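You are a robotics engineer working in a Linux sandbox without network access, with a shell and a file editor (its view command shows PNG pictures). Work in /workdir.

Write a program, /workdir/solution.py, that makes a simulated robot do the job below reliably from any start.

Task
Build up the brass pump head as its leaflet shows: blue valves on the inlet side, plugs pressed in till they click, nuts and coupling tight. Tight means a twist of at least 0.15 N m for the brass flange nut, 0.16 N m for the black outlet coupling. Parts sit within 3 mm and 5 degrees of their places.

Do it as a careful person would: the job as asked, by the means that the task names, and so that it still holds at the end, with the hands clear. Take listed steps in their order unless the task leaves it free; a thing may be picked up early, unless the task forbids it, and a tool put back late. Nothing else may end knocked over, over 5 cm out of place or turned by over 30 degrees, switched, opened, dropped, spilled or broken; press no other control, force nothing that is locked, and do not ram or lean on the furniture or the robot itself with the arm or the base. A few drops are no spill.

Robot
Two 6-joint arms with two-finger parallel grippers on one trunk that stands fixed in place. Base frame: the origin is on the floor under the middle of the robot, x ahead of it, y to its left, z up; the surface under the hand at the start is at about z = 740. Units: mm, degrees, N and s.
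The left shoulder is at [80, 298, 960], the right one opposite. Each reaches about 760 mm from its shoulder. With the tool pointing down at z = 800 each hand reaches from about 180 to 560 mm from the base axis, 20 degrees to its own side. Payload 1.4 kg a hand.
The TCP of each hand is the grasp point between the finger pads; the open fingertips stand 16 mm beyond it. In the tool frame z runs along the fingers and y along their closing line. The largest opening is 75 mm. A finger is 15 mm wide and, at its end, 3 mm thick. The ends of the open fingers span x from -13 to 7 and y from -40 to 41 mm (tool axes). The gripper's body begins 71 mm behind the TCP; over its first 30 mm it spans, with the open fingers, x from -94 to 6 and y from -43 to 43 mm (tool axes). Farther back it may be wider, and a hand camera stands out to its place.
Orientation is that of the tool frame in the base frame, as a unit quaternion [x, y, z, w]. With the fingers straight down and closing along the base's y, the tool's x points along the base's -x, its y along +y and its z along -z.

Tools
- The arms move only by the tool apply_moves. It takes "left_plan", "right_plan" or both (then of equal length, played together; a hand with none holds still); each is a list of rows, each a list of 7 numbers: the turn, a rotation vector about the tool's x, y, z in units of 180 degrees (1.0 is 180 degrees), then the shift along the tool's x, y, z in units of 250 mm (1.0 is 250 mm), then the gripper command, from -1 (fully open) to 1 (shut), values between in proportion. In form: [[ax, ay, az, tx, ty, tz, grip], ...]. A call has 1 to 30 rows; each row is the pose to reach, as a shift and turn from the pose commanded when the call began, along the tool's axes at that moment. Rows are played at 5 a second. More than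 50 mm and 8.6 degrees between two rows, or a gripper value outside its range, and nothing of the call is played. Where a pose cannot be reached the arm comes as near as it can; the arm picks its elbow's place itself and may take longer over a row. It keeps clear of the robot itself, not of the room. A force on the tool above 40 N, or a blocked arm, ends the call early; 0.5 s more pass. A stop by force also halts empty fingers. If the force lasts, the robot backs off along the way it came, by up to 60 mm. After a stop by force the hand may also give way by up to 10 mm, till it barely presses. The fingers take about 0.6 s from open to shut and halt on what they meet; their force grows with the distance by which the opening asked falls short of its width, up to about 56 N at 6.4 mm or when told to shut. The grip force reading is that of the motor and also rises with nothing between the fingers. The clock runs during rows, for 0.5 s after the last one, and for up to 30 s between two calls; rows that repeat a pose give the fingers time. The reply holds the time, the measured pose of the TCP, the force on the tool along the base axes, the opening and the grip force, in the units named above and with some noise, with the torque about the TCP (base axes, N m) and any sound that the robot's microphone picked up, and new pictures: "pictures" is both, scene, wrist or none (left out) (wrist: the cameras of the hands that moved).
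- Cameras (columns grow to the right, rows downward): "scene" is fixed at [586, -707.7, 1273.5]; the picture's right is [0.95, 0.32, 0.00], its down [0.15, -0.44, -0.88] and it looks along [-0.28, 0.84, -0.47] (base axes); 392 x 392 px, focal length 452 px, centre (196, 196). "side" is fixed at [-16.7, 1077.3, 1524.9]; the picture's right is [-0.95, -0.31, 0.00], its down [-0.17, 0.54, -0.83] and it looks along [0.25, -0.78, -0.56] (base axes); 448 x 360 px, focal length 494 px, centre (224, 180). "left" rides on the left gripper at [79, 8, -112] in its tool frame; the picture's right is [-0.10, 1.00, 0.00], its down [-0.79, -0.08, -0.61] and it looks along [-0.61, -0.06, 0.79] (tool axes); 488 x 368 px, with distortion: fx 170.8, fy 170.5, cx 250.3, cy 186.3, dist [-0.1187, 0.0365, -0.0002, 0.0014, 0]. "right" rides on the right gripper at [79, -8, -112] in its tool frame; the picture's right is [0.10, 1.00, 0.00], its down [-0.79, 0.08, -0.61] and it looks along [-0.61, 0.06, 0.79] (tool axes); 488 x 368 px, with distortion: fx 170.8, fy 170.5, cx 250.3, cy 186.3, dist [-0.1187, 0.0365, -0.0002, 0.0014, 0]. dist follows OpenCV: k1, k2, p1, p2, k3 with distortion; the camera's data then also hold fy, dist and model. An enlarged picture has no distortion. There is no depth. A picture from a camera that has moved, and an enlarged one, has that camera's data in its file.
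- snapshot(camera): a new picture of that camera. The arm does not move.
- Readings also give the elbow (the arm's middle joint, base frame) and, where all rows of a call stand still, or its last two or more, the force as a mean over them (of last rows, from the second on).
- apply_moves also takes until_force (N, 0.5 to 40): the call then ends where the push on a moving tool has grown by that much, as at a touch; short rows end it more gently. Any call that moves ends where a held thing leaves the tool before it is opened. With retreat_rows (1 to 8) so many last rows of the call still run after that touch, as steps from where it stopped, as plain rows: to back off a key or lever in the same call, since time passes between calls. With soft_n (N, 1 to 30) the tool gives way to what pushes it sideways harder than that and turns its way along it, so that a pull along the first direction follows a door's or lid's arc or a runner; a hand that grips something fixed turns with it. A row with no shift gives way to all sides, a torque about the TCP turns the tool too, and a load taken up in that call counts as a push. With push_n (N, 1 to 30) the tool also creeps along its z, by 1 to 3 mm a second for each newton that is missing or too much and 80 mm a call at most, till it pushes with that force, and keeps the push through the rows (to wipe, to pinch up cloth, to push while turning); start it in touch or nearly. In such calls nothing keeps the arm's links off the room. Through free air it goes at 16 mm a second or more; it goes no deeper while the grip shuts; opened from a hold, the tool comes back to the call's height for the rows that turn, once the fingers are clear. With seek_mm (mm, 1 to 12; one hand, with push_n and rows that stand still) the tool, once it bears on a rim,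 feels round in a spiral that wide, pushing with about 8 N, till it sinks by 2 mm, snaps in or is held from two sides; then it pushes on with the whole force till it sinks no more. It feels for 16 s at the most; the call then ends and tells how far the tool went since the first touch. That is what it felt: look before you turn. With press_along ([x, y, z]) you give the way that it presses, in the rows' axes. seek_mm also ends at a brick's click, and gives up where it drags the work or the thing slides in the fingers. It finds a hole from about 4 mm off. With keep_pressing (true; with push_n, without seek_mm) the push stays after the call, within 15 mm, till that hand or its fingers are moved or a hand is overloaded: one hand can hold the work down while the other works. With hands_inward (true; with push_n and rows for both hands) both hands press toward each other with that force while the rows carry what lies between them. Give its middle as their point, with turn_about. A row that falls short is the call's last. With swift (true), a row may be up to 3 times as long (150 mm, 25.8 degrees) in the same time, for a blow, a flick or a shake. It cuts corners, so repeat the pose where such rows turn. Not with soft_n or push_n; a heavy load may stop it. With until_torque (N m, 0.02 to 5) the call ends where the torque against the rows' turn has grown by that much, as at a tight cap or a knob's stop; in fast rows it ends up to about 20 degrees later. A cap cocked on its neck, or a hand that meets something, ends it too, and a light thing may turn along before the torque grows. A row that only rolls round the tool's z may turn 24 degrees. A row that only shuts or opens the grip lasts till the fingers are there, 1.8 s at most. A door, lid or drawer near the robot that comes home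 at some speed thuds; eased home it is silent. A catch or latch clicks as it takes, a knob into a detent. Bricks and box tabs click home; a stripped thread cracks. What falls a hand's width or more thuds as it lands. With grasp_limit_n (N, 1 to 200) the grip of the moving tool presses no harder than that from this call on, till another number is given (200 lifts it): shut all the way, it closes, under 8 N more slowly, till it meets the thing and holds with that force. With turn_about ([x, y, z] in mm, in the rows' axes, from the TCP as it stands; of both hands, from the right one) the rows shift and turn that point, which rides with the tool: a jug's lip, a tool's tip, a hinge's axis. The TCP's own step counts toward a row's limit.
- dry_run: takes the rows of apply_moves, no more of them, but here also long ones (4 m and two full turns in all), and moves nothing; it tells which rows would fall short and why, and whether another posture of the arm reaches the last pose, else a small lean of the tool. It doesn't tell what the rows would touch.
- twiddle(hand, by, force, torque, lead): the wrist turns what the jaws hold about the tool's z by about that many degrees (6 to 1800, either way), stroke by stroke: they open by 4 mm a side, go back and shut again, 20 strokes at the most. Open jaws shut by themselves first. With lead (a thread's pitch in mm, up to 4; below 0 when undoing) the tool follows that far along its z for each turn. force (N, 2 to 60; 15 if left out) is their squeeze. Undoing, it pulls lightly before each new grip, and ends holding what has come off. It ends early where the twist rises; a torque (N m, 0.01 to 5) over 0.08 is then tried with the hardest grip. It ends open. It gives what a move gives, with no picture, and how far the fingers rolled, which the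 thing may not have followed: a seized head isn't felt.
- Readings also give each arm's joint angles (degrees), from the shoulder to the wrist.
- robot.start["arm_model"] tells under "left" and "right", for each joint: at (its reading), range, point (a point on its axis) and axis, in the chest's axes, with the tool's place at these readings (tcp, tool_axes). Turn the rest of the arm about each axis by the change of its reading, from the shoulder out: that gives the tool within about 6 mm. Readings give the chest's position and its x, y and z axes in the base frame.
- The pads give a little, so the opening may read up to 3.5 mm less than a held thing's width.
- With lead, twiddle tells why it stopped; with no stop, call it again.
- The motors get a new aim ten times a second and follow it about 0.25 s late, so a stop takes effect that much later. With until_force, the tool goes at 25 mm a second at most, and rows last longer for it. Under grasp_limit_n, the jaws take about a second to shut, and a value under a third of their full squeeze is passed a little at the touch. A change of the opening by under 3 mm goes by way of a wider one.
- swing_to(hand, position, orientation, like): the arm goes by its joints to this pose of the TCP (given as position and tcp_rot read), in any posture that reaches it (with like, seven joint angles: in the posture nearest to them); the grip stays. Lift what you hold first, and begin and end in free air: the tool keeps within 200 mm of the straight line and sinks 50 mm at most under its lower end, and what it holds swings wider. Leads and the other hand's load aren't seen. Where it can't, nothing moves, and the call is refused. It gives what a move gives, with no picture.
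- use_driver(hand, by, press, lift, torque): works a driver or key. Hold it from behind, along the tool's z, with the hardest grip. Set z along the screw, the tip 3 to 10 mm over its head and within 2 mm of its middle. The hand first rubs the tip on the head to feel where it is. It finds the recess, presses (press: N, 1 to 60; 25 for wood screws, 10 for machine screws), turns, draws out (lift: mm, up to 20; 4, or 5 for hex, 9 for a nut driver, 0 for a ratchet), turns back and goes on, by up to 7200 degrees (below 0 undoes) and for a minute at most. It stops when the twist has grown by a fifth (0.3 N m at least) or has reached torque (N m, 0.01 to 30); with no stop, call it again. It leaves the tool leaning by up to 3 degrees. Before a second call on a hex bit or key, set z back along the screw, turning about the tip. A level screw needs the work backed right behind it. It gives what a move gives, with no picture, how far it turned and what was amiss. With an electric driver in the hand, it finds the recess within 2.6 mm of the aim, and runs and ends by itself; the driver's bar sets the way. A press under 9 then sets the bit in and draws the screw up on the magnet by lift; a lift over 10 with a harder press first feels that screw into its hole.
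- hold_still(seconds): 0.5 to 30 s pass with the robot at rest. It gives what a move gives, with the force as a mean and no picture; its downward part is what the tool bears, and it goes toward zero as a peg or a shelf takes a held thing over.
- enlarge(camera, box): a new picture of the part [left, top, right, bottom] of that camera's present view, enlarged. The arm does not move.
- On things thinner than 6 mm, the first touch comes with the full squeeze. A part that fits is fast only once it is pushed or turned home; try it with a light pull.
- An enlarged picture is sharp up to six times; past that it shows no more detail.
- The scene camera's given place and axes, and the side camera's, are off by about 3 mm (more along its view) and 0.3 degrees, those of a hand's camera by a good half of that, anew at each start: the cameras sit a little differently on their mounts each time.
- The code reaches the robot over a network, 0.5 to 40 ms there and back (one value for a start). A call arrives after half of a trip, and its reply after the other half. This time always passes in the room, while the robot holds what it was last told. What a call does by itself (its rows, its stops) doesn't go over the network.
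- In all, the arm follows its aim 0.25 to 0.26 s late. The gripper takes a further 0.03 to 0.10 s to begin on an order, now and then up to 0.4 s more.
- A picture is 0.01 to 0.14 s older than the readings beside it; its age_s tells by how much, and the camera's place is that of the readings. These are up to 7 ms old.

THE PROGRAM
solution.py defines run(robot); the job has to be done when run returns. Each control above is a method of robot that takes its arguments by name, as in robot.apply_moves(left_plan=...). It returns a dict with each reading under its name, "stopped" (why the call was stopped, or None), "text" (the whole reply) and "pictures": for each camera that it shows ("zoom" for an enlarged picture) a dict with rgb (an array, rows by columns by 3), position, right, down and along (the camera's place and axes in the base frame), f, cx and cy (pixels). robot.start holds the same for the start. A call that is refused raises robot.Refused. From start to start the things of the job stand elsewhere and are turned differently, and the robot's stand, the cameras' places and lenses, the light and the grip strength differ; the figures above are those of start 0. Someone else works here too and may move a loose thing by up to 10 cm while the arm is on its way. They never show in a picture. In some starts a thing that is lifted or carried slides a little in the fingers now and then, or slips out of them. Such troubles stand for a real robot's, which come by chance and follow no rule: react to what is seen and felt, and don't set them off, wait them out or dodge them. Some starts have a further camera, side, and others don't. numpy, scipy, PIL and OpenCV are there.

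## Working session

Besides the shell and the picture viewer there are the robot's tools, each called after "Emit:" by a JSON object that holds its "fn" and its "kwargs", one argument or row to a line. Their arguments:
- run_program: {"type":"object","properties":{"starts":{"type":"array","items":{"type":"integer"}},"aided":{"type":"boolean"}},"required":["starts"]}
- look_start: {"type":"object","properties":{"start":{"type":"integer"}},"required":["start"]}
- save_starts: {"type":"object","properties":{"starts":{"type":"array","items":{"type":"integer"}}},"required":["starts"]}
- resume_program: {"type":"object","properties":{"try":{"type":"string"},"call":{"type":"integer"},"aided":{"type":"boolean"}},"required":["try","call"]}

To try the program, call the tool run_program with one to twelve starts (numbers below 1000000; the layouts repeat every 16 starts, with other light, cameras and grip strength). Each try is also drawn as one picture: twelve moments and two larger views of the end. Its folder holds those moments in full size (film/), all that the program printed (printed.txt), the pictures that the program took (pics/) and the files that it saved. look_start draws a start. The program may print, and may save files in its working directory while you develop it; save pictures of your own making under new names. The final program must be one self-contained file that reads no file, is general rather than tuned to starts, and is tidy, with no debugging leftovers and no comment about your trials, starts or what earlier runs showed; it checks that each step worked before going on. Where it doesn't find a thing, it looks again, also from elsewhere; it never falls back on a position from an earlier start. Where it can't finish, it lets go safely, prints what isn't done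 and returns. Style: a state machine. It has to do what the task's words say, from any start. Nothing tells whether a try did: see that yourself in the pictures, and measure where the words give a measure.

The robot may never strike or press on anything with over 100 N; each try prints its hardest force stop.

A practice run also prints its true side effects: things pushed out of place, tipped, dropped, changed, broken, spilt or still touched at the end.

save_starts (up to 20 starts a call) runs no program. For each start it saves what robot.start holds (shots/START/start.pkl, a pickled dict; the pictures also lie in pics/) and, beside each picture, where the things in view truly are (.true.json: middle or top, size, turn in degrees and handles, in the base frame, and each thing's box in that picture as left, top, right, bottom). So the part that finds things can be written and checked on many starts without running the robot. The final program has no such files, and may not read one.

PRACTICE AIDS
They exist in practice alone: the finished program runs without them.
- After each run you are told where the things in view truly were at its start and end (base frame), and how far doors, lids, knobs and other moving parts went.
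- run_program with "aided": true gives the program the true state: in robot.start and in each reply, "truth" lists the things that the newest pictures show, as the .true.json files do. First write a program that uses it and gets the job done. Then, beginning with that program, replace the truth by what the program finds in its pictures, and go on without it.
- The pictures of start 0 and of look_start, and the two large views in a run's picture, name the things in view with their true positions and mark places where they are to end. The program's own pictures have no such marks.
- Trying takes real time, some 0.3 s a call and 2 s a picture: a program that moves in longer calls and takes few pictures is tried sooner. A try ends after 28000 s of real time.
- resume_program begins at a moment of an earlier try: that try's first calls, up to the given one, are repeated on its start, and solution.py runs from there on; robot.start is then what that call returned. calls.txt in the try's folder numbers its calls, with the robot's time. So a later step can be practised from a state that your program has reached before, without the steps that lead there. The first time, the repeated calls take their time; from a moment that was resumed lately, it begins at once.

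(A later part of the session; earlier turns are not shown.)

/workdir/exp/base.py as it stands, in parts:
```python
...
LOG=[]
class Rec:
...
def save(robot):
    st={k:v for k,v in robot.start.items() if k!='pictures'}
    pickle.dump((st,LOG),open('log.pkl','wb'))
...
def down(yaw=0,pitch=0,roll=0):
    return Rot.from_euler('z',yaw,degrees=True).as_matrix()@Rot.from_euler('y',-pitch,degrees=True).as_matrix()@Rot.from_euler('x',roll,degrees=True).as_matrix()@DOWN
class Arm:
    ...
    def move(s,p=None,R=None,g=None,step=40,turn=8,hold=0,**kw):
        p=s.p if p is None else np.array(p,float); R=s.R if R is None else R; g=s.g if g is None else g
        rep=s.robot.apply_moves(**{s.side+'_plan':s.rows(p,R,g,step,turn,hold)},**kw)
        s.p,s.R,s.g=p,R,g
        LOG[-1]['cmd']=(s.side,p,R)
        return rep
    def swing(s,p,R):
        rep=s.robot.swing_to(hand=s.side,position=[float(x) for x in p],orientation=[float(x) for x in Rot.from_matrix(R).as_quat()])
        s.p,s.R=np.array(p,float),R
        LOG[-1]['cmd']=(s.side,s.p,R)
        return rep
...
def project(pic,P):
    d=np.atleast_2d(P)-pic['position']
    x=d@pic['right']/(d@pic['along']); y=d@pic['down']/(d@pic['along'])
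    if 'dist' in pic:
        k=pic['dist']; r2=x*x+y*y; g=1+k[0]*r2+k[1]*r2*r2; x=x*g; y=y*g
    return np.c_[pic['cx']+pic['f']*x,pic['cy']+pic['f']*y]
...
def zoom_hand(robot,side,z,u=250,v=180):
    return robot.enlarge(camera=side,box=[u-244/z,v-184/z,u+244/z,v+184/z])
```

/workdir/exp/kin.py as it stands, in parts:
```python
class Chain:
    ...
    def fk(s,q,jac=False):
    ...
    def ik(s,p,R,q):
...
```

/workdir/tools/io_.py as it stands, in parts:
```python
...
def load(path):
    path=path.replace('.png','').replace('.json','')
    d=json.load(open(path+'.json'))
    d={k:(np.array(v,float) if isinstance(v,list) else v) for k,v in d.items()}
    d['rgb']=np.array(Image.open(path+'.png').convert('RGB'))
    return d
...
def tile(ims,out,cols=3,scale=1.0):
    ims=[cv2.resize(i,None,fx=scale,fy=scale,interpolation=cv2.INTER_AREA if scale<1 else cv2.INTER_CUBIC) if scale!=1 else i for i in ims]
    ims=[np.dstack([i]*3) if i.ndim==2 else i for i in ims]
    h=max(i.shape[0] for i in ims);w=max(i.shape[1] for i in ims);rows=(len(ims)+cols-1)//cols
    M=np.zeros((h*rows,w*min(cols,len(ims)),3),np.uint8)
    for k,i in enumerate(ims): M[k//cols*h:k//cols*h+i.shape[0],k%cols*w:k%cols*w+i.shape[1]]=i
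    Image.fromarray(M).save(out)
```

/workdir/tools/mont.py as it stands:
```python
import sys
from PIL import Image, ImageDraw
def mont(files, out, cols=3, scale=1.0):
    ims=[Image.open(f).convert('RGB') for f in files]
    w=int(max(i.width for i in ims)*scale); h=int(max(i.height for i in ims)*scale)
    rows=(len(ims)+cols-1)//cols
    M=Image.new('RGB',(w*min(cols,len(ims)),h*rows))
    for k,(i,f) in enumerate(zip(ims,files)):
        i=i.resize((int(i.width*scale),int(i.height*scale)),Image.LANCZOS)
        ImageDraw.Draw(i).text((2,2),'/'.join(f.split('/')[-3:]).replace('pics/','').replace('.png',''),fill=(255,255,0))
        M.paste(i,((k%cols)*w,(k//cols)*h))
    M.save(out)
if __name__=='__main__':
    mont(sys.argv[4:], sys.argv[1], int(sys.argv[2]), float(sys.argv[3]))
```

```bash
cd /workdir; cat > exp/mov.py <<'E'
import cv2
def jmove(A,C,q1,g=None,**kw):
    """joint-interpolated move"""
    q0=A.q; g=A.g if g is None else g
    for n in range(1,200):
        P=[C.fk(q0+(q1-q0)*k/n) for k in range(n+1)]
        if all(np.linalg.norm(a[0]-b[0])<45 and Rot.from_matrix(a[1].T@b[1]).magnitude()<np.radians(8) for a,b in zip(P,P[1:])): break
    P=P[1:]
    while P:
        part,P=P[:30],P[30:]
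        rows=[[float(x) for x in list(Rot.from_matrix(A.R.T@R).as_rotvec()/np.pi)+list(A.R.T@(p-A.p)/250)+[g]] for p,R in part]
        rep=A.robot.apply_moves(**{A.side+'_plan':rows},**({} if P else kw))
        A.p,A.R=part[-1]; LOG[-1]['cmd']=(A.side,A.p,A.R)
    A.q=q1; A.g=g; LOG[-1]['qc']=q1
    return rep
def solve(C,p,roll=0,tilt=0,side=0):
    sh=C.point[0]; az=np.degrees(np.arctan2(p[1]-sh[1],p[0]-sh[0]))
    for th in range(tilt,80,2):
        R=down(az,th,side)@Rot.from_euler('z',-roll,degrees=True).as_matrix()
        q=C.ik(np.array(p,float),R,np.radians([az*C.axis[0][2],30,80,40,90,0.]))
        if np.linalg.norm(C.fk(q)[0]-p)<.1 and (q>C.range[:,0]+.04).all() and (q<C.range[:,1]-.04).all() and q[2]>np.radians(25): return q
def rough_head(pic):
    a=cv2.GaussianBlur(pic['rgb'].astype(np.float32),(0,0),1)+1
    m=((a[...,0]-a[...,2])/(a[...,0]+a[...,2])>.25)&(a[...,1]/a[...,0]>.6)&(a[...,1]/a[...,0]<.92)
    X,Y=np.meshgrid(np.arange(300,650,4.),np.arange(-250,250,4.),indexing='ij')
    uv=project(pic,np.c_[X.ravel(),Y.ravel(),X.ravel()*0+780]).astype(np.float32).reshape(*X.shape,2)
    t=cv2.GaussianBlur(cv2.remap(m.astype(np.float32),uv,None,cv2.INTER_LINEAR),(0,0),15,borderType=cv2.BORDER_CONSTANT)
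    i=np.unravel_index(t.argmax(),t.shape); return np.array([X[i],Y[i],780.])
def zoom_on(robot,cam,pic,P,size):
    d=np.array(P)-pic['position']; d/=np.linalg.norm(d)
    if d@pic['along']<.4: return
    a=np.cross(d,[0.1,0,1]); a/=np.linalg.norm(a); b=np.cross(d,a)
    uv=project(pic,[P+size/2*(a*np.cos(t)+b*np.sin(t)) for t in np.arange(8)*np.pi/4])
    H,W=pic['rgb'].shape[:2]
    lo=np.maximum(uv.min(0),0); hi=np.minimum(uv.max(0),[W,H])
    if (hi-lo>20).all(): return robot.enlarge(camera=cam,box=[float(x) for x in (*lo,*hi)])
def arms(robot):
    out=[]
    for s in ('left','right'):
        A=Arm(robot,s); A.C=Chain(robot.start,s); A.q=A.C.at.copy(); A.p,A.R=A.C.fk(A.q); out.append(A)
    return out
E
cat exp/base.py exp/kin.py exp/mov.py - > solution.py <<'E'
def run(robot):
    robot=Rec(robot); t0=time.time()
    try:
        L,R=arms(robot)
        H=rough_head(robot.start['pictures']['scene'])
        for A,s in ((R,-1),(L,1)):
            A.park=solve(A.C,[250,s*520,1000]); jmove(A,A.C,A.park)
            A.swing(A.p,A.R)
        for c in ('scene','side'):
            pic=robot.snapshot(camera=c)['pictures'][c]
            zoom_on(robot,c,pic,H,330)
        for dx in (-150,120):
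            for dy in (-200,30,260): zoom_on(robot,'side',pic,H+[dx,dy,-30],290)
        for A,s in ((L,1),(R,-1)):
            for p,roll,tilt,side in [([330,s*300,1020],0,0,0),([500,s*300,980],0,0,0),([H[0]+60,H[1]+s*60,980],s*30,0,0),([H[0],H[1]+s*30,880],s*30,0,0),([H[0],H[1]-30,880],-s*40,0,0),([H[0]-40,H[1]-30,900],s*100,0,0),
                   ([H[0]-20,H[1]+s*180,870],0,25,0),([H[0]-80,H[1]+s*180,870],-s*20,0,20),([330,s*50,1000],s*45,0,0)]:
                r=jmove(A,A.C,solve(A.C,p,roll,tilt,side),pictures='wrist')
                if r['stopped']: print(r['stopped']); return
                zoom_on(robot,A.side,r['pictures'][A.side],H,310)
            jmove(A,A.C,A.park)
        print(H,time.time()-t0,time.ctime())
    finally: save(robot)
E
```

```text
(no output)
```

Emit:
{"fn": "run_program", "kwargs": {
  "starts": [0,1,3,7,8,10,12,14]
}}

```text
start 0: the program ran to its end; ended at 54 s after 52 calls; force stops 0; side effects: none; picture: runs/006_start0/film.png
truly, at the start (base frame, mm): blue check valve middle [298.0, 375.0, 755.0], turned 116.0 degrees; blue check valve middle [550.0, 158.0, 755.0], turned -54.0 degrees; blue check valve middle [528.0, 96.0, 755.0], turned 72.0 degrees; black valve cover middle [218.0, 23.0, 756.0], turned -99.0 degrees; red check valve middle [210.0, 282.0, 755.0], turned -57.0 degrees; red check valve middle [414.0, 281.0, 755.0], turned -163.0 degrees; red check valve middle [544.0, 247.0, 755.0], turned 145.0 degrees; black valve cover middle [280.0, 18.0, 756.0], turned -90.0 degrees; large jetter middle [313.0, -72.0, 748.0], turned 98.0 degrees; valve plug middle [222.0, 351.0, 750.0], turned 9.0 degrees; valve plug middle [431.0, 202.0, 750.0], turned -95.0 degrees; valve plug middle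 [355.0, 235.0, 750.0], turned -10.0 degrees; brass flange nut middle [311.0, -207.0, 747.0], turned 9.0 degrees; brass flange nut middle [285.0, -131.0, 747.0], turned 53.0 degrees; valve plug middle [241.0, 225.0, 750.0], turned -159.0 degrees; valve plug middle [374.0, 166.0, 750.0], turned -115.0 degrees
truly, at the end (base frame, mm): blue check valve middle [298.0, 375.0, 755.0], turned 116.0 degrees; blue check valve middle [550.0, 158.0, 755.0], turned -54.0 degrees; blue check valve middle [528.0, 96.0, 755.0], turned 72.0 degrees; black valve cover middle [218.0, 23.0, 756.0], turned -99.0 degrees; red check valve middle [210.0, 282.0, 755.0], turned -57.0 degrees; red check valve middle [414.0, 281.0, 755.0], turned -163.0 degrees; red check valve middle [544.0, 247.0, 755.0], turned 145.0 degrees; black valve cover middle [280.0, 18.0, 756.0], turned -90.0 degrees; large jetter middle [313.0, -72.0, 748.0], turned 98.0 degrees; valve plug middle [222.0, 351.0, 750.0], turned 9.0 degrees; valve plug middle [431.0, 202.0, 750.0], turned -95.0 degrees; valve plug middle [355.0, 235.0, 750.0], turned -10.0 degrees; brass flange nut middle [311.0, -207.0, 747.0], turned 9.0 degrees; brass flange nut middle [285.0, -131.0, 747.0], turned 53.0 degrees; valve plug middle [241.0, 225.0, 750.0], turned -159.0 degrees; valve plug middle [374.0, 166.0, 750.0], turned -115.0 degrees
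[408.  22. 780.] 72.20776176452637 Tue Dec 22 21:29:13 2026

start 1: the program ran to its end; ended at 55 s after 52 calls; force stops 0; side effects: none; picture: runs/006_start1/film.png
truly, at the start (base frame, mm): blue check valve middle [292.0, 180.0, 755.0], turned -65.0 degrees; blue check valve middle [506.0, 234.0, 755.0], turned 75.0 degrees; blue check valve middle [629.0, 142.0, 755.0], turned -62.0 degrees; black valve cover middle [288.0, 3.0, 752.0], turned -86.0 degrees; red check valve middle [557.0, 195.0, 755.0], turned 131.0 degrees; red check valve middle [621.0, 376.0, 755.0], turned -159.0 degrees; red check valve middle [390.0, 154.0, 755.0], turned -58.0 degrees; black valve cover middle [374.0, 16.0, 756.0], turned -82.0 degrees; large jetter middle [532.0, -195.0, 753.0], turned -74.0 degrees; valve plug middle [682.0, 302.0, 750.0], turned -109.0 degrees; valve plug middle [332.0, 248.0, 750.0], turned -141.0 degrees; valve plug middle [621.0, 42.0, 750.0], turned -143.0 degrees; brass flange nut middle [448.0, -194.0, 747.0], turned -160.0 degrees; brass flange nut middle [326.0, -132.0, 747.0], turned 69.0 degrees; valve plug middle [483.0, 348.0, 750.0], turned -165.0 degrees; valve plug middle [277.0, 344.0, 750.0], turned -129.0 degrees
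truly, at the end (base frame, mm): blue check valve middle [292.0, 180.0, 755.0], turned -65.0 degrees; blue check valve middle [506.0, 234.0, 755.0], turned 75.0 degrees; blue check valve middle [629.0, 142.0, 755.0], turned -62.0 degrees; black valve cover middle [288.0, 3.0, 752.0], turned -86.0 degrees; red check valve middle [557.0, 195.0, 755.0], turned 131.0 degrees; red check valve middle [621.0, 376.0, 755.0], turned -159.0 degrees; red check valve middle [390.0, 154.0, 755.0], turned -58.0 degrees; black valve cover middle [374.0, 16.0, 756.0], turned -82.0 degrees; large jetter middle [532.0, -195.0, 753.0], turned -74.0 degrees; valve plug middle [682.0, 302.0, 750.0], turned -109.0 degrees; valve plug middle [332.0, 248.0, 750.0], turned -141.0 degrees; valve plug middle [621.0, 42.0, 750.0], turned -143.0 degrees; brass flange nut middle [448.0, -194.0, 747.0], turned -160.0 degrees; brass flange nut middle [326.0, -132.0, 747.0], turned 69.0 degrees; valve plug middle [483.0, 348.0, 750.0], turned -165.0 degrees; valve plug middle [277.0, 344.0, 750.0], turned -129.0 degrees
[504.  22. 780.] 68.86101984977722 Tue Dec 22 21:29:37 2026

start 3: the program ran to its end; ended at 54 s after 52 calls; force stops 0; side effects: none; picture: runs/006_start3/film.png
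truly, at the start (base frame, mm): blue check valve middle [578.0, 272.0, 755.0], turned 92.0 degrees; blue check valve middle [170.0, -64.0, 755.0], turned -27.0 degrees; blue check valve middle [443.0, 154.0, 755.0], turned 91.0 degrees; black valve cover middle [220.0, -82.0, 756.0], turned -90.0 degrees; red check valve middle [499.0, 141.0, 755.0], turned -9.0 degrees; red check valve middle [312.0, 95.0, 755.0], turned 87.0 degrees; red check valve middle [420.0, 300.0, 755.0], turned -90.0 degrees; black valve cover middle [286.0, -72.0, 756.0], turned -91.0 degrees; large jetter middle [538.0, -157.0, 753.0], turned 12.0 degrees; valve plug middle [331.0, 148.0, 750.0], turned 34.0 degrees; valve plug middle [596.0, 198.0, 750.0], turned -15.0 degrees; valve plug middle [519.0, -62.0, 750.0], turned -167.0 degrees; brass flange nut middle [299.0, -207.0, 747.0], turned -117.0 degrees; brass flange nut middle [478.0, -387.0, 747.0], turned 43.0 degrees; valve plug middle [511.0, 65.0, 750.0], turned -150.0 degrees; valve plug middle [232.0, 248.0, 750.0], turned -111.0 degrees
truly, at the end (base frame, mm): blue check valve middle [578.0, 272.0, 755.0], turned 92.0 degrees; blue check valve middle [170.0, -64.0, 755.0], turned -27.0 degrees; blue check valve middle [443.0, 154.0, 755.0], turned 91.0 degrees; black valve cover middle [220.0, -82.0, 756.0], turned -90.0 degrees; red check valve middle [499.0, 141.0, 755.0], turned -9.0 degrees; red check valve middle [312.0, 95.0, 755.0], turned 87.0 degrees; red check valve middle [420.0, 300.0, 755.0], turned -90.0 degrees; black valve cover middle [286.0, -72.0, 756.0], turned -91.0 degrees; large jetter middle [538.0, -157.0, 753.0], turned 12.0 degrees; valve plug middle [331.0, 148.0, 750.0], turned 34.0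 degrees; valve plug middle [596.0, 198.0, 750.0], turned -15.0 degrees; valve plug middle [519.0, -62.0, 750.0], turned -167.0 degrees; brass flange nut middle [299.0, -207.0, 747.0], turned -117.0 degrees; brass flange nut middle [478.0, -387.0, 747.0], turned 43.0 degrees; valve plug middle [511.0, 65.0, 750.0], turned -150.0 degrees; valve plug middle [232.0, 248.0, 750.0], turned -111.0 degrees
[408. -82. 780.] 72.16037273406982 Tue Dec 22 21:29:10 2026

start 7: the program ran to its end; ended at 54 s after 52 calls; force stops 0; side effects: none; picture: runs/006_start7/film.png
truly, at the start (base frame, mm): blue check valve middle [465.0, 192.0, 755.0], turned -1.0 degrees; blue check valve middle [436.0, 54.0, 755.0], turned 158.0 degrees; blue check valve middle [506.0, 110.0, 755.0], turned -76.0 degrees; black valve cover middle [380.0, -72.0, 756.0], turned -90.0 degrees; red check valve middle [340.0, 156.0, 755.0], turned 157.0 degrees; red check valve middle [642.0, 131.0, 755.0], turned 77.0 degrees; red check valve middle [321.0, -150.0, 755.0], turned 13.0 degrees; black valve cover middle [430.0, -82.0, 756.0], turned -90.0 degrees; large jetter middle [360.0, -325.0, 753.0], turned -178.0 degrees; valve plug middle [431.0, 103.0, 750.0], turned -130.0 degrees; valve plug middle [691.0, 15.0, 750.0], turned 86.0 degrees; valve plug middle [364.0, 68.0, 750.0], turned 61.0 degrees; brass flange nut middle [584.0, -280.0, 747.0], turned 48.0 degrees; brass flange nut middle [679.0, -183.0, 747.0], turned 23.0 degrees; valve plug middle [688.0, 234.0, 750.0], turned 63.0 degrees; valve plug middle [396.0, 176.0, 750.0], turned 43.0 degrees
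truly, at the end (base frame, mm): blue check valve middle [465.0, 192.0, 755.0], turned -1.0 degrees; blue check valve middle [436.0, 54.0, 755.0], turned 158.0 degrees; blue check valve middle [506.0, 110.0, 755.0], turned -76.0 degrees; black valve cover middle [380.0, -72.0, 756.0], turned -90.0 degrees; red check valve middle [340.0, 156.0, 755.0], turned 157.0 degrees; red check valve middle [642.0, 131.0, 755.0], turned 77.0 degrees; red check valve middle [321.0, -150.0, 755.0], turned 13.0 degrees; black valve cover middle [430.0, -82.0, 756.0], turned -90.0 degrees; large jetter middle [360.0, -325.0, 753.0], turned -178.0 degrees; valve plug middle [431.0, 103.0, 750.0], turned -130.0 degrees; valve plug middle [691.0, 15.0, 750.0], turned 86.0 degrees; valve plug middle [364.0, 68.0, 750.0], turned 61.0 degrees; brass flange nut middle [584.0, -280.0, 747.0], turned 48.0 degrees; brass flange nut middle [679.0, -183.0, 747.0], turned 23.0 degrees; valve plug middle [688.0, 234.0, 750.0], turned 63.0 degrees; valve plug middle [396.0, 176.0, 750.0], turned 43.0 degrees
[548. -98. 780.] 70.01855683326721 Tue Dec 22 21:29:37 2026

start 8: the program ran to its end; ended at 55 s after 52 calls; force stops 0; side effects: none; picture: runs/006_start8/film.png
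truly, at the start (base frame, mm): blue check valve middle [315.0, -8.0, 755.0], turned 14.0 degrees; blue check valve middle [316.0, 265.0, 755.0], turned -114.0 degrees; blue check valve middle [356.0, -47.0, 755.0], turned 11.0 degrees; black valve cover middle [426.0, -44.0, 756.0], turned -45.0 degrees; red check valve middle [545.0, 351.0, 755.0], turned -156.0 degrees; red check valve middle [486.0, 368.0, 755.0], turned 133.0 degrees; red check valve middle [520.0, 298.0, 755.0], turned -172.0 degrees; black valve cover middle [470.0, 1.0, 756.0], turned -45.0 degrees; large jetter middle [612.0, -115.0, 753.0], turned 167.0 degrees; valve plug middle [386.0, 227.0, 750.0], turned 11.0 degrees; valve plug middle [351.0, 354.0, 750.0], turned -72.0 degrees; valve plug middle [412.0, 343.0, 750.0], turned -145.0 degrees; brass flange nut middle [660.0, -215.0, 747.0], turned 41.0 degrees; brass flange nut middle [503.0, -154.0, 747.0], turned 20.0 degrees; valve plug middle [377.0, 88.0, 750.0], turned -105.0 degrees; valve plug middle [266.0, 167.0, 750.0], turned -139.0 degrees
truly, at the end (base frame, mm): blue check valve middle [315.0, -8.0, 755.0], turned 14.0 degrees; blue check valve middle [316.0, 265.0, 755.0], turned -114.0 degrees; blue check valve middle [356.0, -47.0, 755.0], turned 11.0 degrees; black valve cover middle [426.0, -44.0, 756.0], turned -45.0 degrees; red check valve middle [545.0, 351.0, 755.0], turned -156.0 degrees; red check valve middle [486.0, 368.0, 755.0], turned 133.0 degrees; red check valve middle [520.0, 298.0, 755.0], turned -172.0 degrees; black valve cover middle [470.0, 1.0, 756.0], turned -45.0 degrees; large jetter middle [612.0, -115.0, 753.0], turned 167.0 degrees; valve plug middle [386.0, 227.0, 750.0], turned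 11.0 degrees; valve plug middle [351.0, 354.0, 750.0], turned -72.0 degrees; valve plug middle [412.0, 343.0, 750.0], turned -145.0 degrees; brass flange nut middle [660.0, -215.0, 747.0], turned 41.0 degrees; brass flange nut middle [503.0, -154.0, 747.0], turned 20.0 degrees; valve plug middle [377.0, 88.0, 750.0], turned -105.0 degrees; valve plug middle [266.0, 167.0, 750.0], turned -139.0 degrees
[568.  82. 780.] 74.66605138778687 Tue Dec 22 21:29:15 2026

start 10: the program ran to its end; ended at 53 s after 52 calls; force stops 0; side effects: none; picture: runs/006_start10/film.png
truly, at the start (base frame, mm): blue check valve middle [269.0, 256.0, 755.0], turned -7.0 degrees; blue check valve middle [544.0, 381.0, 755.0], turned 26.0 degrees; blue check valve middle [656.0, 217.0, 755.0], turned 6.0 degrees; black valve cover middle [291.0, 13.0, 753.0], turned -85.0 degrees; red check valve middle [430.0, 242.0, 755.0], turned -42.0 degrees; red check valve middle [511.0, 210.0, 755.0], turned 159.0 degrees; red check valve middle [402.0, 298.0, 755.0], turned 56.0 degrees; black valve cover middle [390.0, -1.0, 756.0], turned -86.0 degrees; large jetter middle [385.0, -151.0, 753.0], turned -103.0 degrees; valve plug middle [599.0, 193.0, 750.0], turned -76.0 degrees; valve plug middle [620.0, 126.0, 750.0], turned -110.0 degrees; valve plug middle [521.0, 324.0, 750.0], turned 7.0 degrees; brass flange nut middle [590.0, -260.0, 747.0], turned -47.0 degrees; brass flange nut middle [332.0, -214.0, 747.0], turned -59.0 degrees; valve plug middle [676.0, 388.0, 750.0], turned 129.0 degrees; valve plug middle [469.0, 333.0, 750.0], turned 156.0 degrees
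truly, at the end (base frame, mm): blue check valve middle [269.0, 256.0, 755.0], turned -7.0 degrees; blue check valve middle [544.0, 381.0, 755.0], turned 26.0 degrees; blue check valve middle [656.0, 217.0, 755.0], turned 6.0 degrees; black valve cover middle [291.0, 13.0, 753.0], turned -85.0 degrees; red check valve middle [430.0, 242.0, 755.0], turned -42.0 degrees; red check valve middle [511.0, 210.0, 755.0], turned 159.0 degrees; red check valve middle [402.0, 298.0, 755.0], turned 56.0 degrees; black valve cover middle [390.0, -1.0, 756.0], turned -86.0 degrees; large jetter middle [385.0, -151.0, 753.0], turned -103.0 degrees; valve plug middle [599.0, 193.0, 750.0], turned -76.0 degrees; valve plug middle [620.0, 126.0, 750.0], turned -110.0 degrees; valve plug middle [521.0, 324.0, 750.0], turned 7.0 degrees; brass flange nut middle [590.0, -260.0, 747.0], turned -47.0 degrees; brass flange nut middle [332.0, -214.0, 747.0], turned -59.0 degrees; valve plug middle [676.0, 388.0, 750.0], turned 129.0 degrees; valve plug middle [469.0, 333.0, 750.0], turned 156.0 degrees
[512.  10. 780.] 73.3483784198761 Tue Dec 22 21:29:13 2026

start 12: the program ran to its end; ended at 53 s after 52 calls; force stops 0; side effects: none; picture: runs/006_start12/film.png
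truly, at the start (base frame, mm): blue check valve middle [488.0, 357.0, 755.0], turned -152.0 degrees; blue check valve middle [272.0, 191.0, 755.0], turned 48.0 degrees; blue check valve middle [324.0, 363.0, 755.0], turned 128.0 degrees; black valve cover middle [173.0, 49.0, 744.0], turned -91.0 degrees; red check valve middle [572.0, 415.0, 755.0], turned 171.0 degrees; red check valve middle [343.0, 230.0, 755.0], turned 78.0 degrees; red check valve middle [238.0, 418.0, 755.0], turned -170.0 degrees; black valve cover middle [286.0, 55.0, 756.0], turned -94.0 degrees; large jetter middle [386.0, -124.0, 753.0], turned -58.0 degrees; valve plug middle [296.0, 260.0, 750.0], turned 94.0 degrees; valve plug middle [221.0, 204.0, 750.0], turned 77.0 degrees; valve plug middle [174.0, 289.0, 750.0], turned 23.0 degrees; brass flange nut middle [506.0, 27.0, 747.0], turned 66.0 degrees; brass flange nut middle [276.0, -238.0, 747.0], turned 136.0 degrees; valve plug middle [634.0, 282.0, 750.0], turned 33.0 degrees; valve plug middle [510.0, 88.0, 750.0], turned 138.0 degrees
truly, at the end (base frame, mm): blue check valve middle [488.0, 357.0, 755.0], turned -152.0 degrees; blue check valve middle [272.0, 191.0, 755.0], turned 48.0 degrees; blue check valve middle [324.0, 363.0, 755.0], turned 128.0 degrees; black valve cover middle [173.0, 49.0, 744.0], turned -91.0 degrees; red check valve middle [572.0, 415.0, 755.0], turned 171.0 degrees; red check valve middle [343.0, 230.0, 755.0], turned 78.0 degrees; red check valve middle [238.0, 418.0, 755.0], turned -170.0 degrees; black valve cover middle [286.0, 55.0, 756.0], turned -94.0 degrees; large jetter middle [386.0, -124.0, 753.0], turned -58.0 degrees; valve plug middle [296.0, 260.0, 750.0], turned 94.0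 degrees; valve plug middle [221.0, 204.0, 750.0], turned 77.0 degrees; valve plug middle [174.0, 289.0, 750.0], turned 23.0 degrees; brass flange nut middle [506.0, 27.0, 747.0], turned 66.0 degrees; brass flange nut middle [276.0, -238.0, 747.0], turned 136.0 degrees; valve plug middle [634.0, 282.0, 750.0], turned 33.0 degrees; valve plug middle [510.0, 88.0, 750.0], turned 138.0 degrees
[404.  42. 780.] 69.54758524894714 Tue Dec 22 21:29:39 2026

start 14: the program ran to its end; ended at 53 s after 52 calls; force stops 0; side effects: none; picture: runs/006_start14/film.png
truly, at the start (base frame, mm): blue check valve middle [280.0, 353.0, 755.0], turned -80.0 degrees; blue check valve middle [377.0, 219.0, 755.0], turned 89.0 degrees; blue check valve middle [406.0, 372.0, 755.0], turned -47.0 degrees; black valve cover middle [189.0, 28.0, 751.0], turned -90.0 degrees; red check valve middle [204.0, 236.0, 755.0], turned -70.0 degrees; red check valve middle [470.0, 290.0, 755.0], turned 66.0 degrees; red check valve middle [575.0, 171.0, 755.0], turned -96.0 degrees; black valve cover middle [279.0, 14.0, 756.0], turned -78.0 degrees; large jetter middle [331.0, -265.0, 753.0], turned 16.0 degrees; valve plug middle [196.0, 296.0, 750.0], turned 178.0 degrees; valve plug middle [544.0, 309.0, 750.0], turned 95.0 degrees; valve plug middle [255.0, 191.0, 750.0], turned 71.0 degrees; brass flange nut middle [323.0, 217.0, 747.0], turned 59.0 degrees; brass flange nut middle [481.0, -217.0, 747.0], turned -85.0 degrees; valve plug middle [457.0, 360.0, 750.0], turned 44.0 degrees; valve plug middle [273.0, 282.0, 750.0], turned 17.0 degrees
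truly, at the end (base frame, mm): blue check valve middle [280.0, 353.0, 755.0], turned -80.0 degrees; blue check valve middle [377.0, 219.0, 755.0], turned 89.0 degrees; blue check valve middle [406.0, 372.0, 755.0], turned -47.0 degrees; black valve cover middle [189.0, 28.0, 751.0], turned -90.0 degrees; red check valve middle [204.0, 236.0, 755.0], turned -70.0 degrees; red check valve middle [470.0, 290.0, 755.0], turned 66.0 degrees; red check valve middle [575.0, 171.0, 755.0], turned -96.0 degrees; black valve cover middle [279.0, 14.0, 756.0], turned -78.0 degrees; large jetter middle [331.0, -265.0, 753.0], turned 16.0 degrees; valve plug middle [196.0, 296.0, 750.0], turned 178.0 degrees; valve plug middle [544.0, 309.0, 750.0], turned 95.0 degrees; valve plug middle [255.0, 191.0, 750.0], turned 71.0 degrees; brass flange nut middle [323.0, 217.0, 747.0], turned 59.0 degrees; brass flange nut middle [481.0, -217.0, 747.0], turned -85.0 degrees; valve plug middle [457.0, 360.0, 750.0], turned 44.0 degrees; valve plug middle [273.0, 282.0, 750.0], turned 17.0 degrees
[400. -22. 780.] 67.68216824531555 Tue Dec 22 21:29:38 2026
```

```bash
cd /workdir
ls runs/006_start7/pics/*.png | xargs -n1 basename | tr '\n' ' '; python3 tools/mont.py view/a.png 6 0.66 $(ls runs/006_start7/pics/*.png | tail -36 | head -24)
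```

```text
000_left.png 000_right.png 000_scene.png 000_side.png 006_scene.png 007_zoom.png 008_side.png 009_zoom.png 010_zoom.png 011_zoom.png 012_zoom.png 013_zoom.png 014_zoom.png 015_zoom.png 016_left.png 017_zoom.png 018_left.png 019_zoom.png 020_left.png 022_zoom.png 023_left.png 024_zoom.png 025_left.png 026_zoom.png 027_left.png 029_zoom.png 030_left.png 031_zoom.png 032_left.png 033_zoom.png 034_left.png 036_zoom.png 038_right.png 040_zoom.png 041_right.png 042_zoom.png 043_right.png 044_zoom.png 045_right.png 046_zoom.png 047_right.png 049_zoom.png 050_right.png 051_zoom.png 052_right.png 054_zoom.png 055_right.png 056_zoom.png 057_right.png 058_zoom.png 
```

View /workdir/view/a.png

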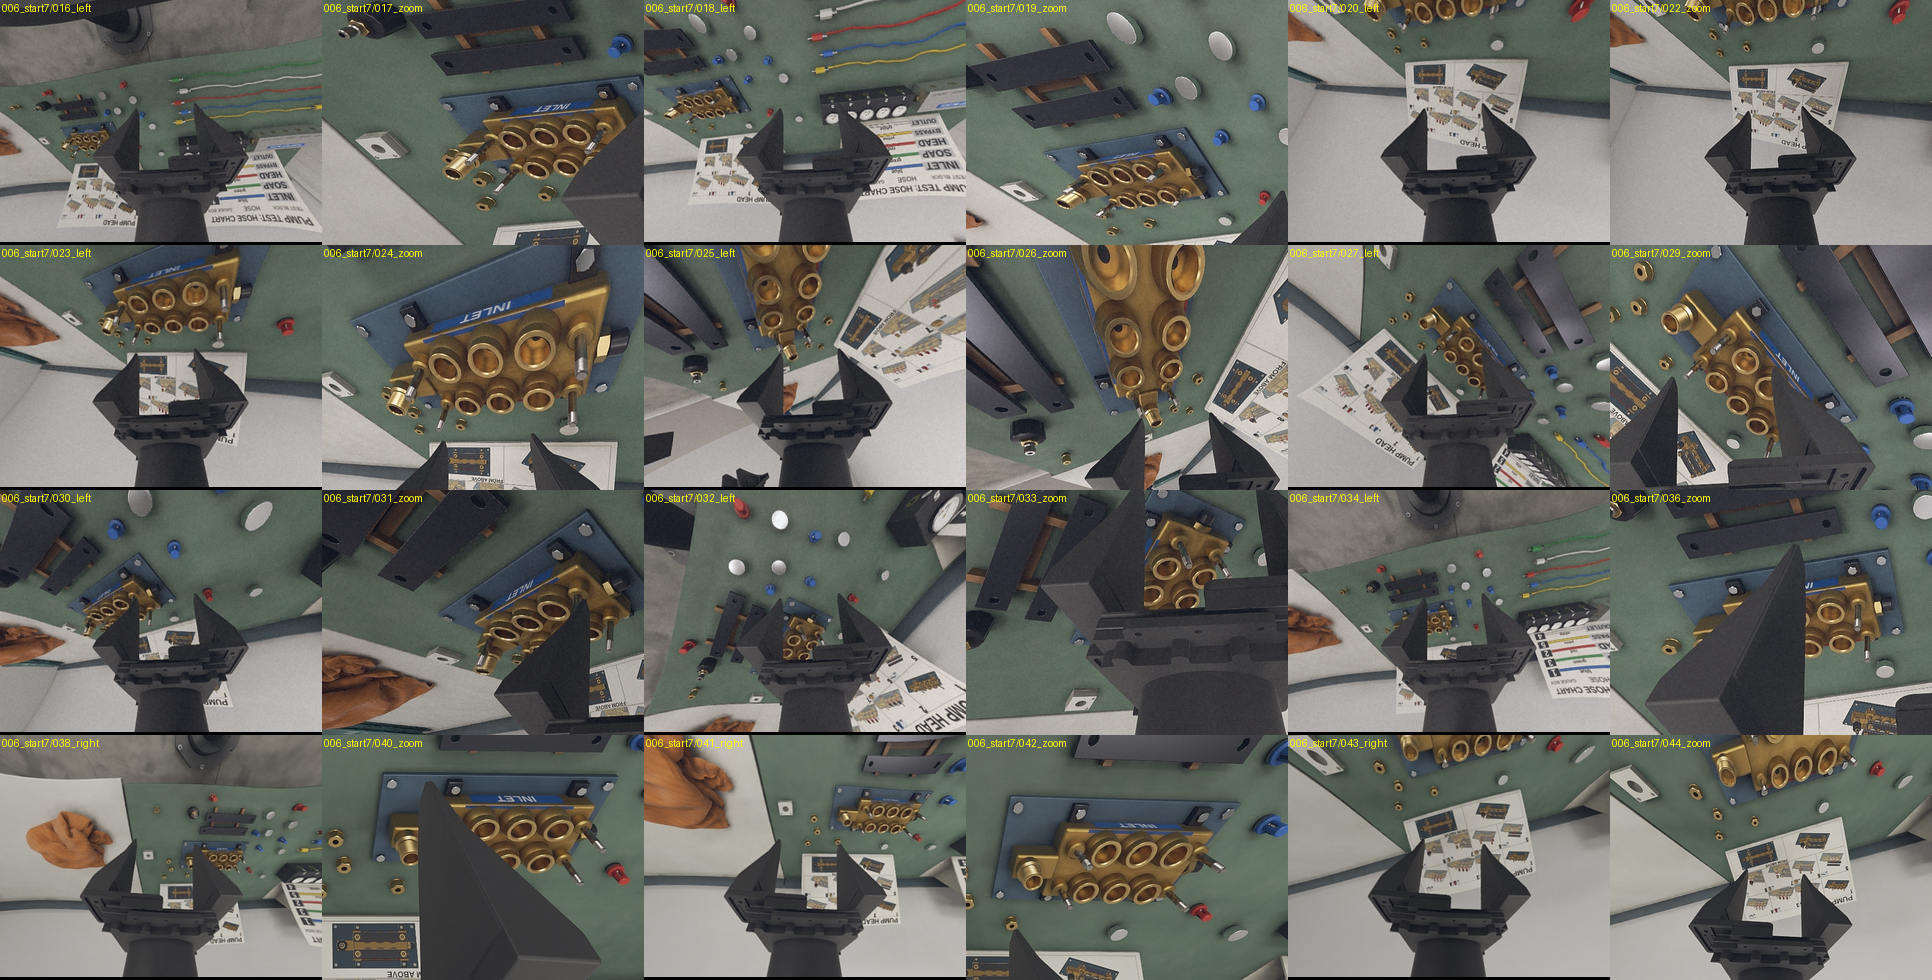

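```bash
cd /workdir; cat exp/base.py exp/kin.py exp/mov.py - > solution.py <<'E'
def run(robot):
    robot=Rec(robot); t0=time.time()
    try:
        L,R=arms(robot)
        for A,s in ((R,-1),(L,1)):
            A.park=solve(A.C,[250,s*400,1050]); jmove(A,A.C,A.park)
        pic=robot.snapshot(camera='scene')['pictures']['scene']
        for P in ([514,-23,755],[519,-92,750],[314,-221,747],[373,-221,753],[535,-335,770]):
            zoom_on(robot,'scene',pic,np.array(P,float),70 if P[2]<760 else 110)
        p=np.array([330,-400,900.]); v=p+[0,0,40]-pic['position']; v/=np.linalg.norm(v)
        z=np.array([0,0,-1.]); z-=v*(z@v); z/=np.linalg.norm(z)
        for Rm,gs in ((np.c_[np.cross(v,z),v,z],[-1]),(np.c_[-v,np.cross(z,-v),z],[-1,0,.5,1])):
            q=R.C.ik(p,Rm,R.q); print(np.degrees(q))
            jmove(R,R.C,q)
            for g in gs:
                r=R.move(g=g,hold=2); print(g,r['right_width'],r['right_finger_force'],r['right_position'],r['t'])
                if g==-1: zoom_on(robot,'scene',pic,p-z*110,340)
                zoom_on(robot,'scene',pic,p-z*25,130)
                zoom_hand(robot,'right',3,250,200)
        for g in (-1,0,.5,1):
            L.move(g=g,hold=2); zoom_hand(robot,'left',3,250,200)
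    finally: save(robot)
E

```

```text
(no output)
```

Emit:
{"fn": "run_program", "kwargs": {
  "starts": [2]
}}

```text
start 2: the program ran to its end; ended at 21 s after 35 calls; force stops 0; side effects: none; picture: runs/007_start2/film.png
truly, at the start (base frame, mm): blue check valve middle [466.0, 219.0, 755.0], turned 26.0 degrees; blue check valve middle [235.0, 285.0, 755.0], turned 135.0 degrees; blue check valve middle [378.0, 236.0, 755.0], turned -166.0 degrees; black valve cover middle [220.0, -32.0, 756.0], turned -90.0 degrees; red check valve middle [544.0, 24.0, 755.0], turned 118.0 degrees; red check valve middle [211.0, 171.0, 755.0], turned -149.0 degrees; red check valve middle [514.0, -23.0, 755.0], turned 34.0 degrees; black valve cover middle [280.0, -32.0, 756.0], turned -90.0 degrees; large jetter middle [373.0, -221.0, 753.0], turned -180.0 degrees; valve plug middle [447.0, 271.0, 750.0], turned -100.0 degrees; valve plug middle [519.0, -92.0, 750.0], turned -154.0 degrees; valve plug middle [177.0, 37.0, 750.0], turned 2.0 degrees; brass flange nut middle [314.0, -221.0, 747.0], turned -67.0 degrees; brass flange nut middle [259.0, -162.0, 747.0], turned 101.0 degrees; valve plug middle [440.0, 140.0, 750.0], turned 112.0 degrees; valve plug middle [219.0, 101.0, 750.0], turned -44.0 degrees
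truly, at the end (base frame, mm): blue check valve middle [466.0, 219.0, 755.0], turned 26.0 degrees; blue check valve middle [235.0, 285.0, 755.0], turned 135.0 degrees; blue check valve middle [378.0, 236.0, 755.0], turned -166.0 degrees; black valve cover middle [220.0, -32.0, 756.0], turned -90.0 degrees; red check valve middle [544.0, 24.0, 755.0], turned 118.0 degrees; red check valve middle [211.0, 171.0, 755.0], turned -149.0 degrees; red check valve middle [514.0, -23.0, 755.0], turned 34.0 degrees; black valve cover middle [280.0, -32.0, 756.0], turned -90.0 degrees; large jetter middle [373.0, -221.0, 753.0], turned -180.0 degrees; valve plug middle [447.0, 271.0, 750.0], turned -100.0 degrees; valve plug middle [519.0, -92.0, 750.0], turned -154.0 degrees; valve plug middle [177.0, 37.0, 750.0], turned 2.0 degrees; brass flange nut middle [314.0, -221.0, 747.0], turned -67.0 degrees; brass flange nut middle [259.0, -162.0, 747.0], turned 101.0 degrees; valve plug middle [440.0, 140.0, 750.0], turned 112.0 degrees; valve plug middle [219.0, 101.0, 750.0], turned -44.0 degrees
[ -9.96  26.34  95.7   71.96 115.52  30.05]
-1 75.0 0.0 [329.2, -397.8, 903.1] 7.2
[ -0.82  25.57 102.36  70.03 113.   -50.31]
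-1 75.0 0.0 [330.5, -402.3, 902.9] 11.4
0 37.9 0.1 [330.4, -402.2, 902.9] 12.8
0.5 19.1 0.1 [330.3, -402.2, 902.8] 14.2
1 0.0 39.3 [330.3, -402.1, 902.8] 15.6
```

```bash
cd /workdir; python3 tools/mont.py view/a.png 4 1 $(ls runs/007_start2/pics/*zoom.png | head -16)
```

```text
(no output)
```

View /workdir/view/a.png

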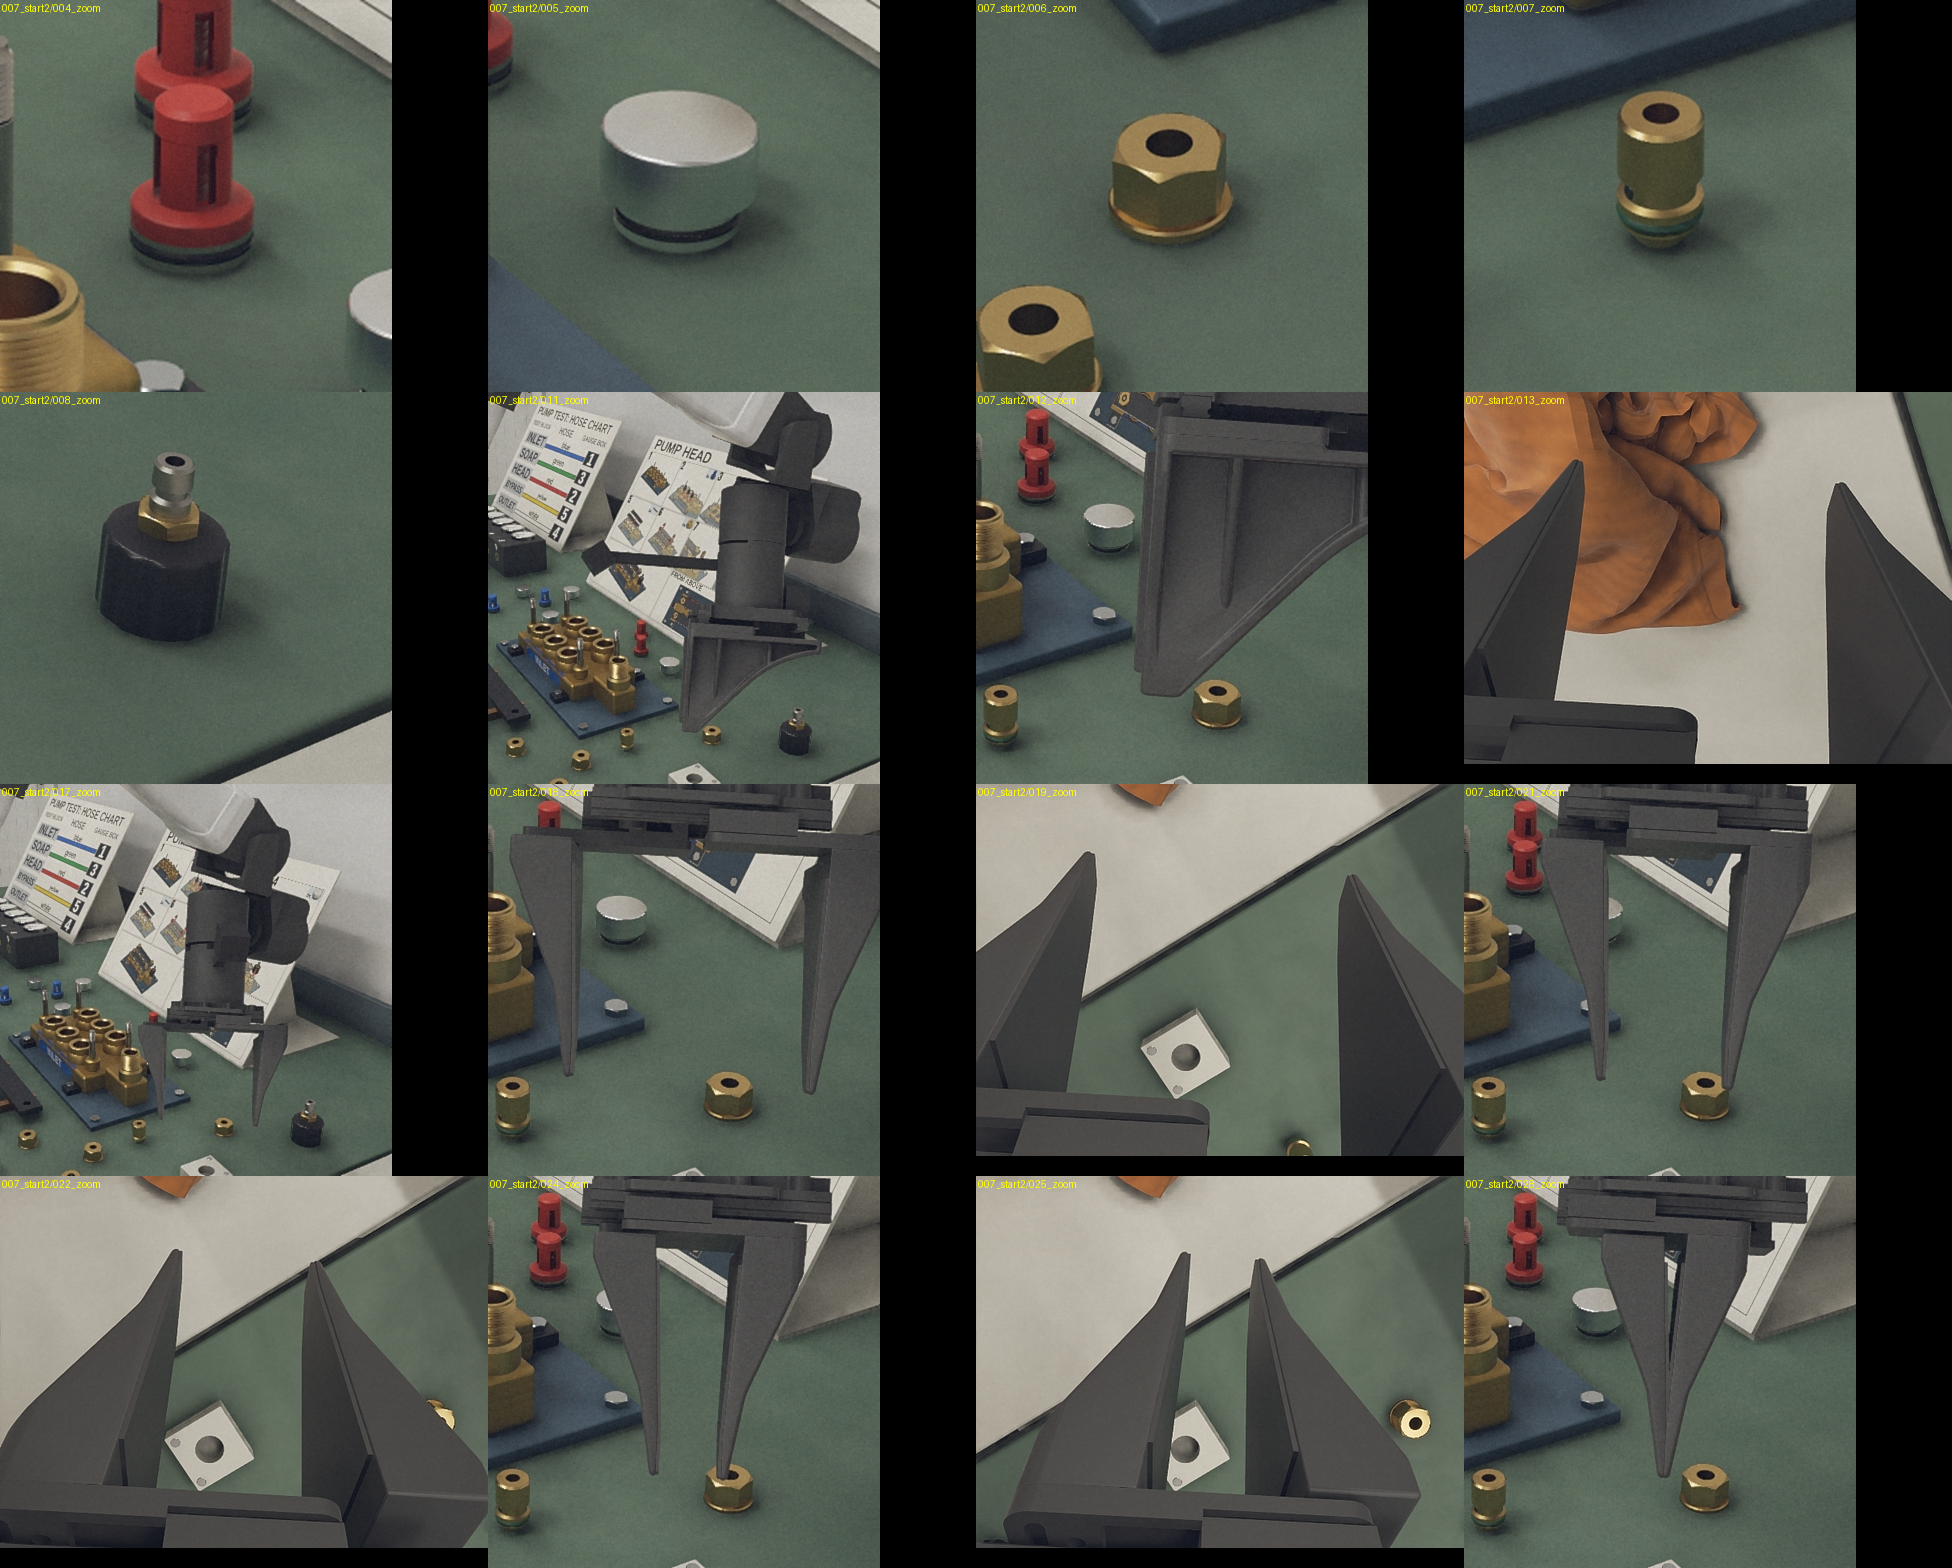

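```bash
cd /workdir
cat > /tmp/a.py <<'E'
import sys,glob; sys.path.insert(0,'tools')
from io_ import *
ims=[]
for st in (0,1,3,7,8,10,12,14):
  fs=sorted(glob.glob(f'runs/006_start{st}/pics/*zoom.png'))
  for f in (fs[0],fs[11],fs[-6]):
    a=cv2.GaussianBlur(load(f)['rgb'].astype(np.float32),(0,0),1)+8
    l=np.log(a); u=l[...,0]-l[...,1]; v=l[...,2]-l[...,1]
    H,_,_=np.histogram2d(v.ravel(),u.ravel(),bins=150,range=[[-1.5,1],[-1.2,1.3]])
    col=np.dstack([np.histogram2d(v.ravel(),u.ravel(),bins=150,range=[[-1.5,1],[-1.2,1.3]],weights=a[...,c].ravel())[0]/(H+1e-6) for c in range(3)])
    col=col/(col.max(2,keepdims=True)+1)*255*np.clip(np.log1p(H)/7,0,1)[...,None]
    col=cv2.resize(col.astype(np.uint8),None,fx=2,fy=2,interpolation=0); col[180,:]=60; col[:,144]=60
    m=(u<-.05)&(v<-.03)&(u>-.5)&(v>-.4)
    cv2.putText(col,'%d %.2f %.2f G%d'%(st,np.median(u[m]),np.median(v[m]),np.median(a[...,1][m])),(2,290),0,.5,(255,255,255))
    ims.append(col)
tile(ims,'view/a.png',6)
E
python3 /tmp/a.py
```

```text
(no output)
```

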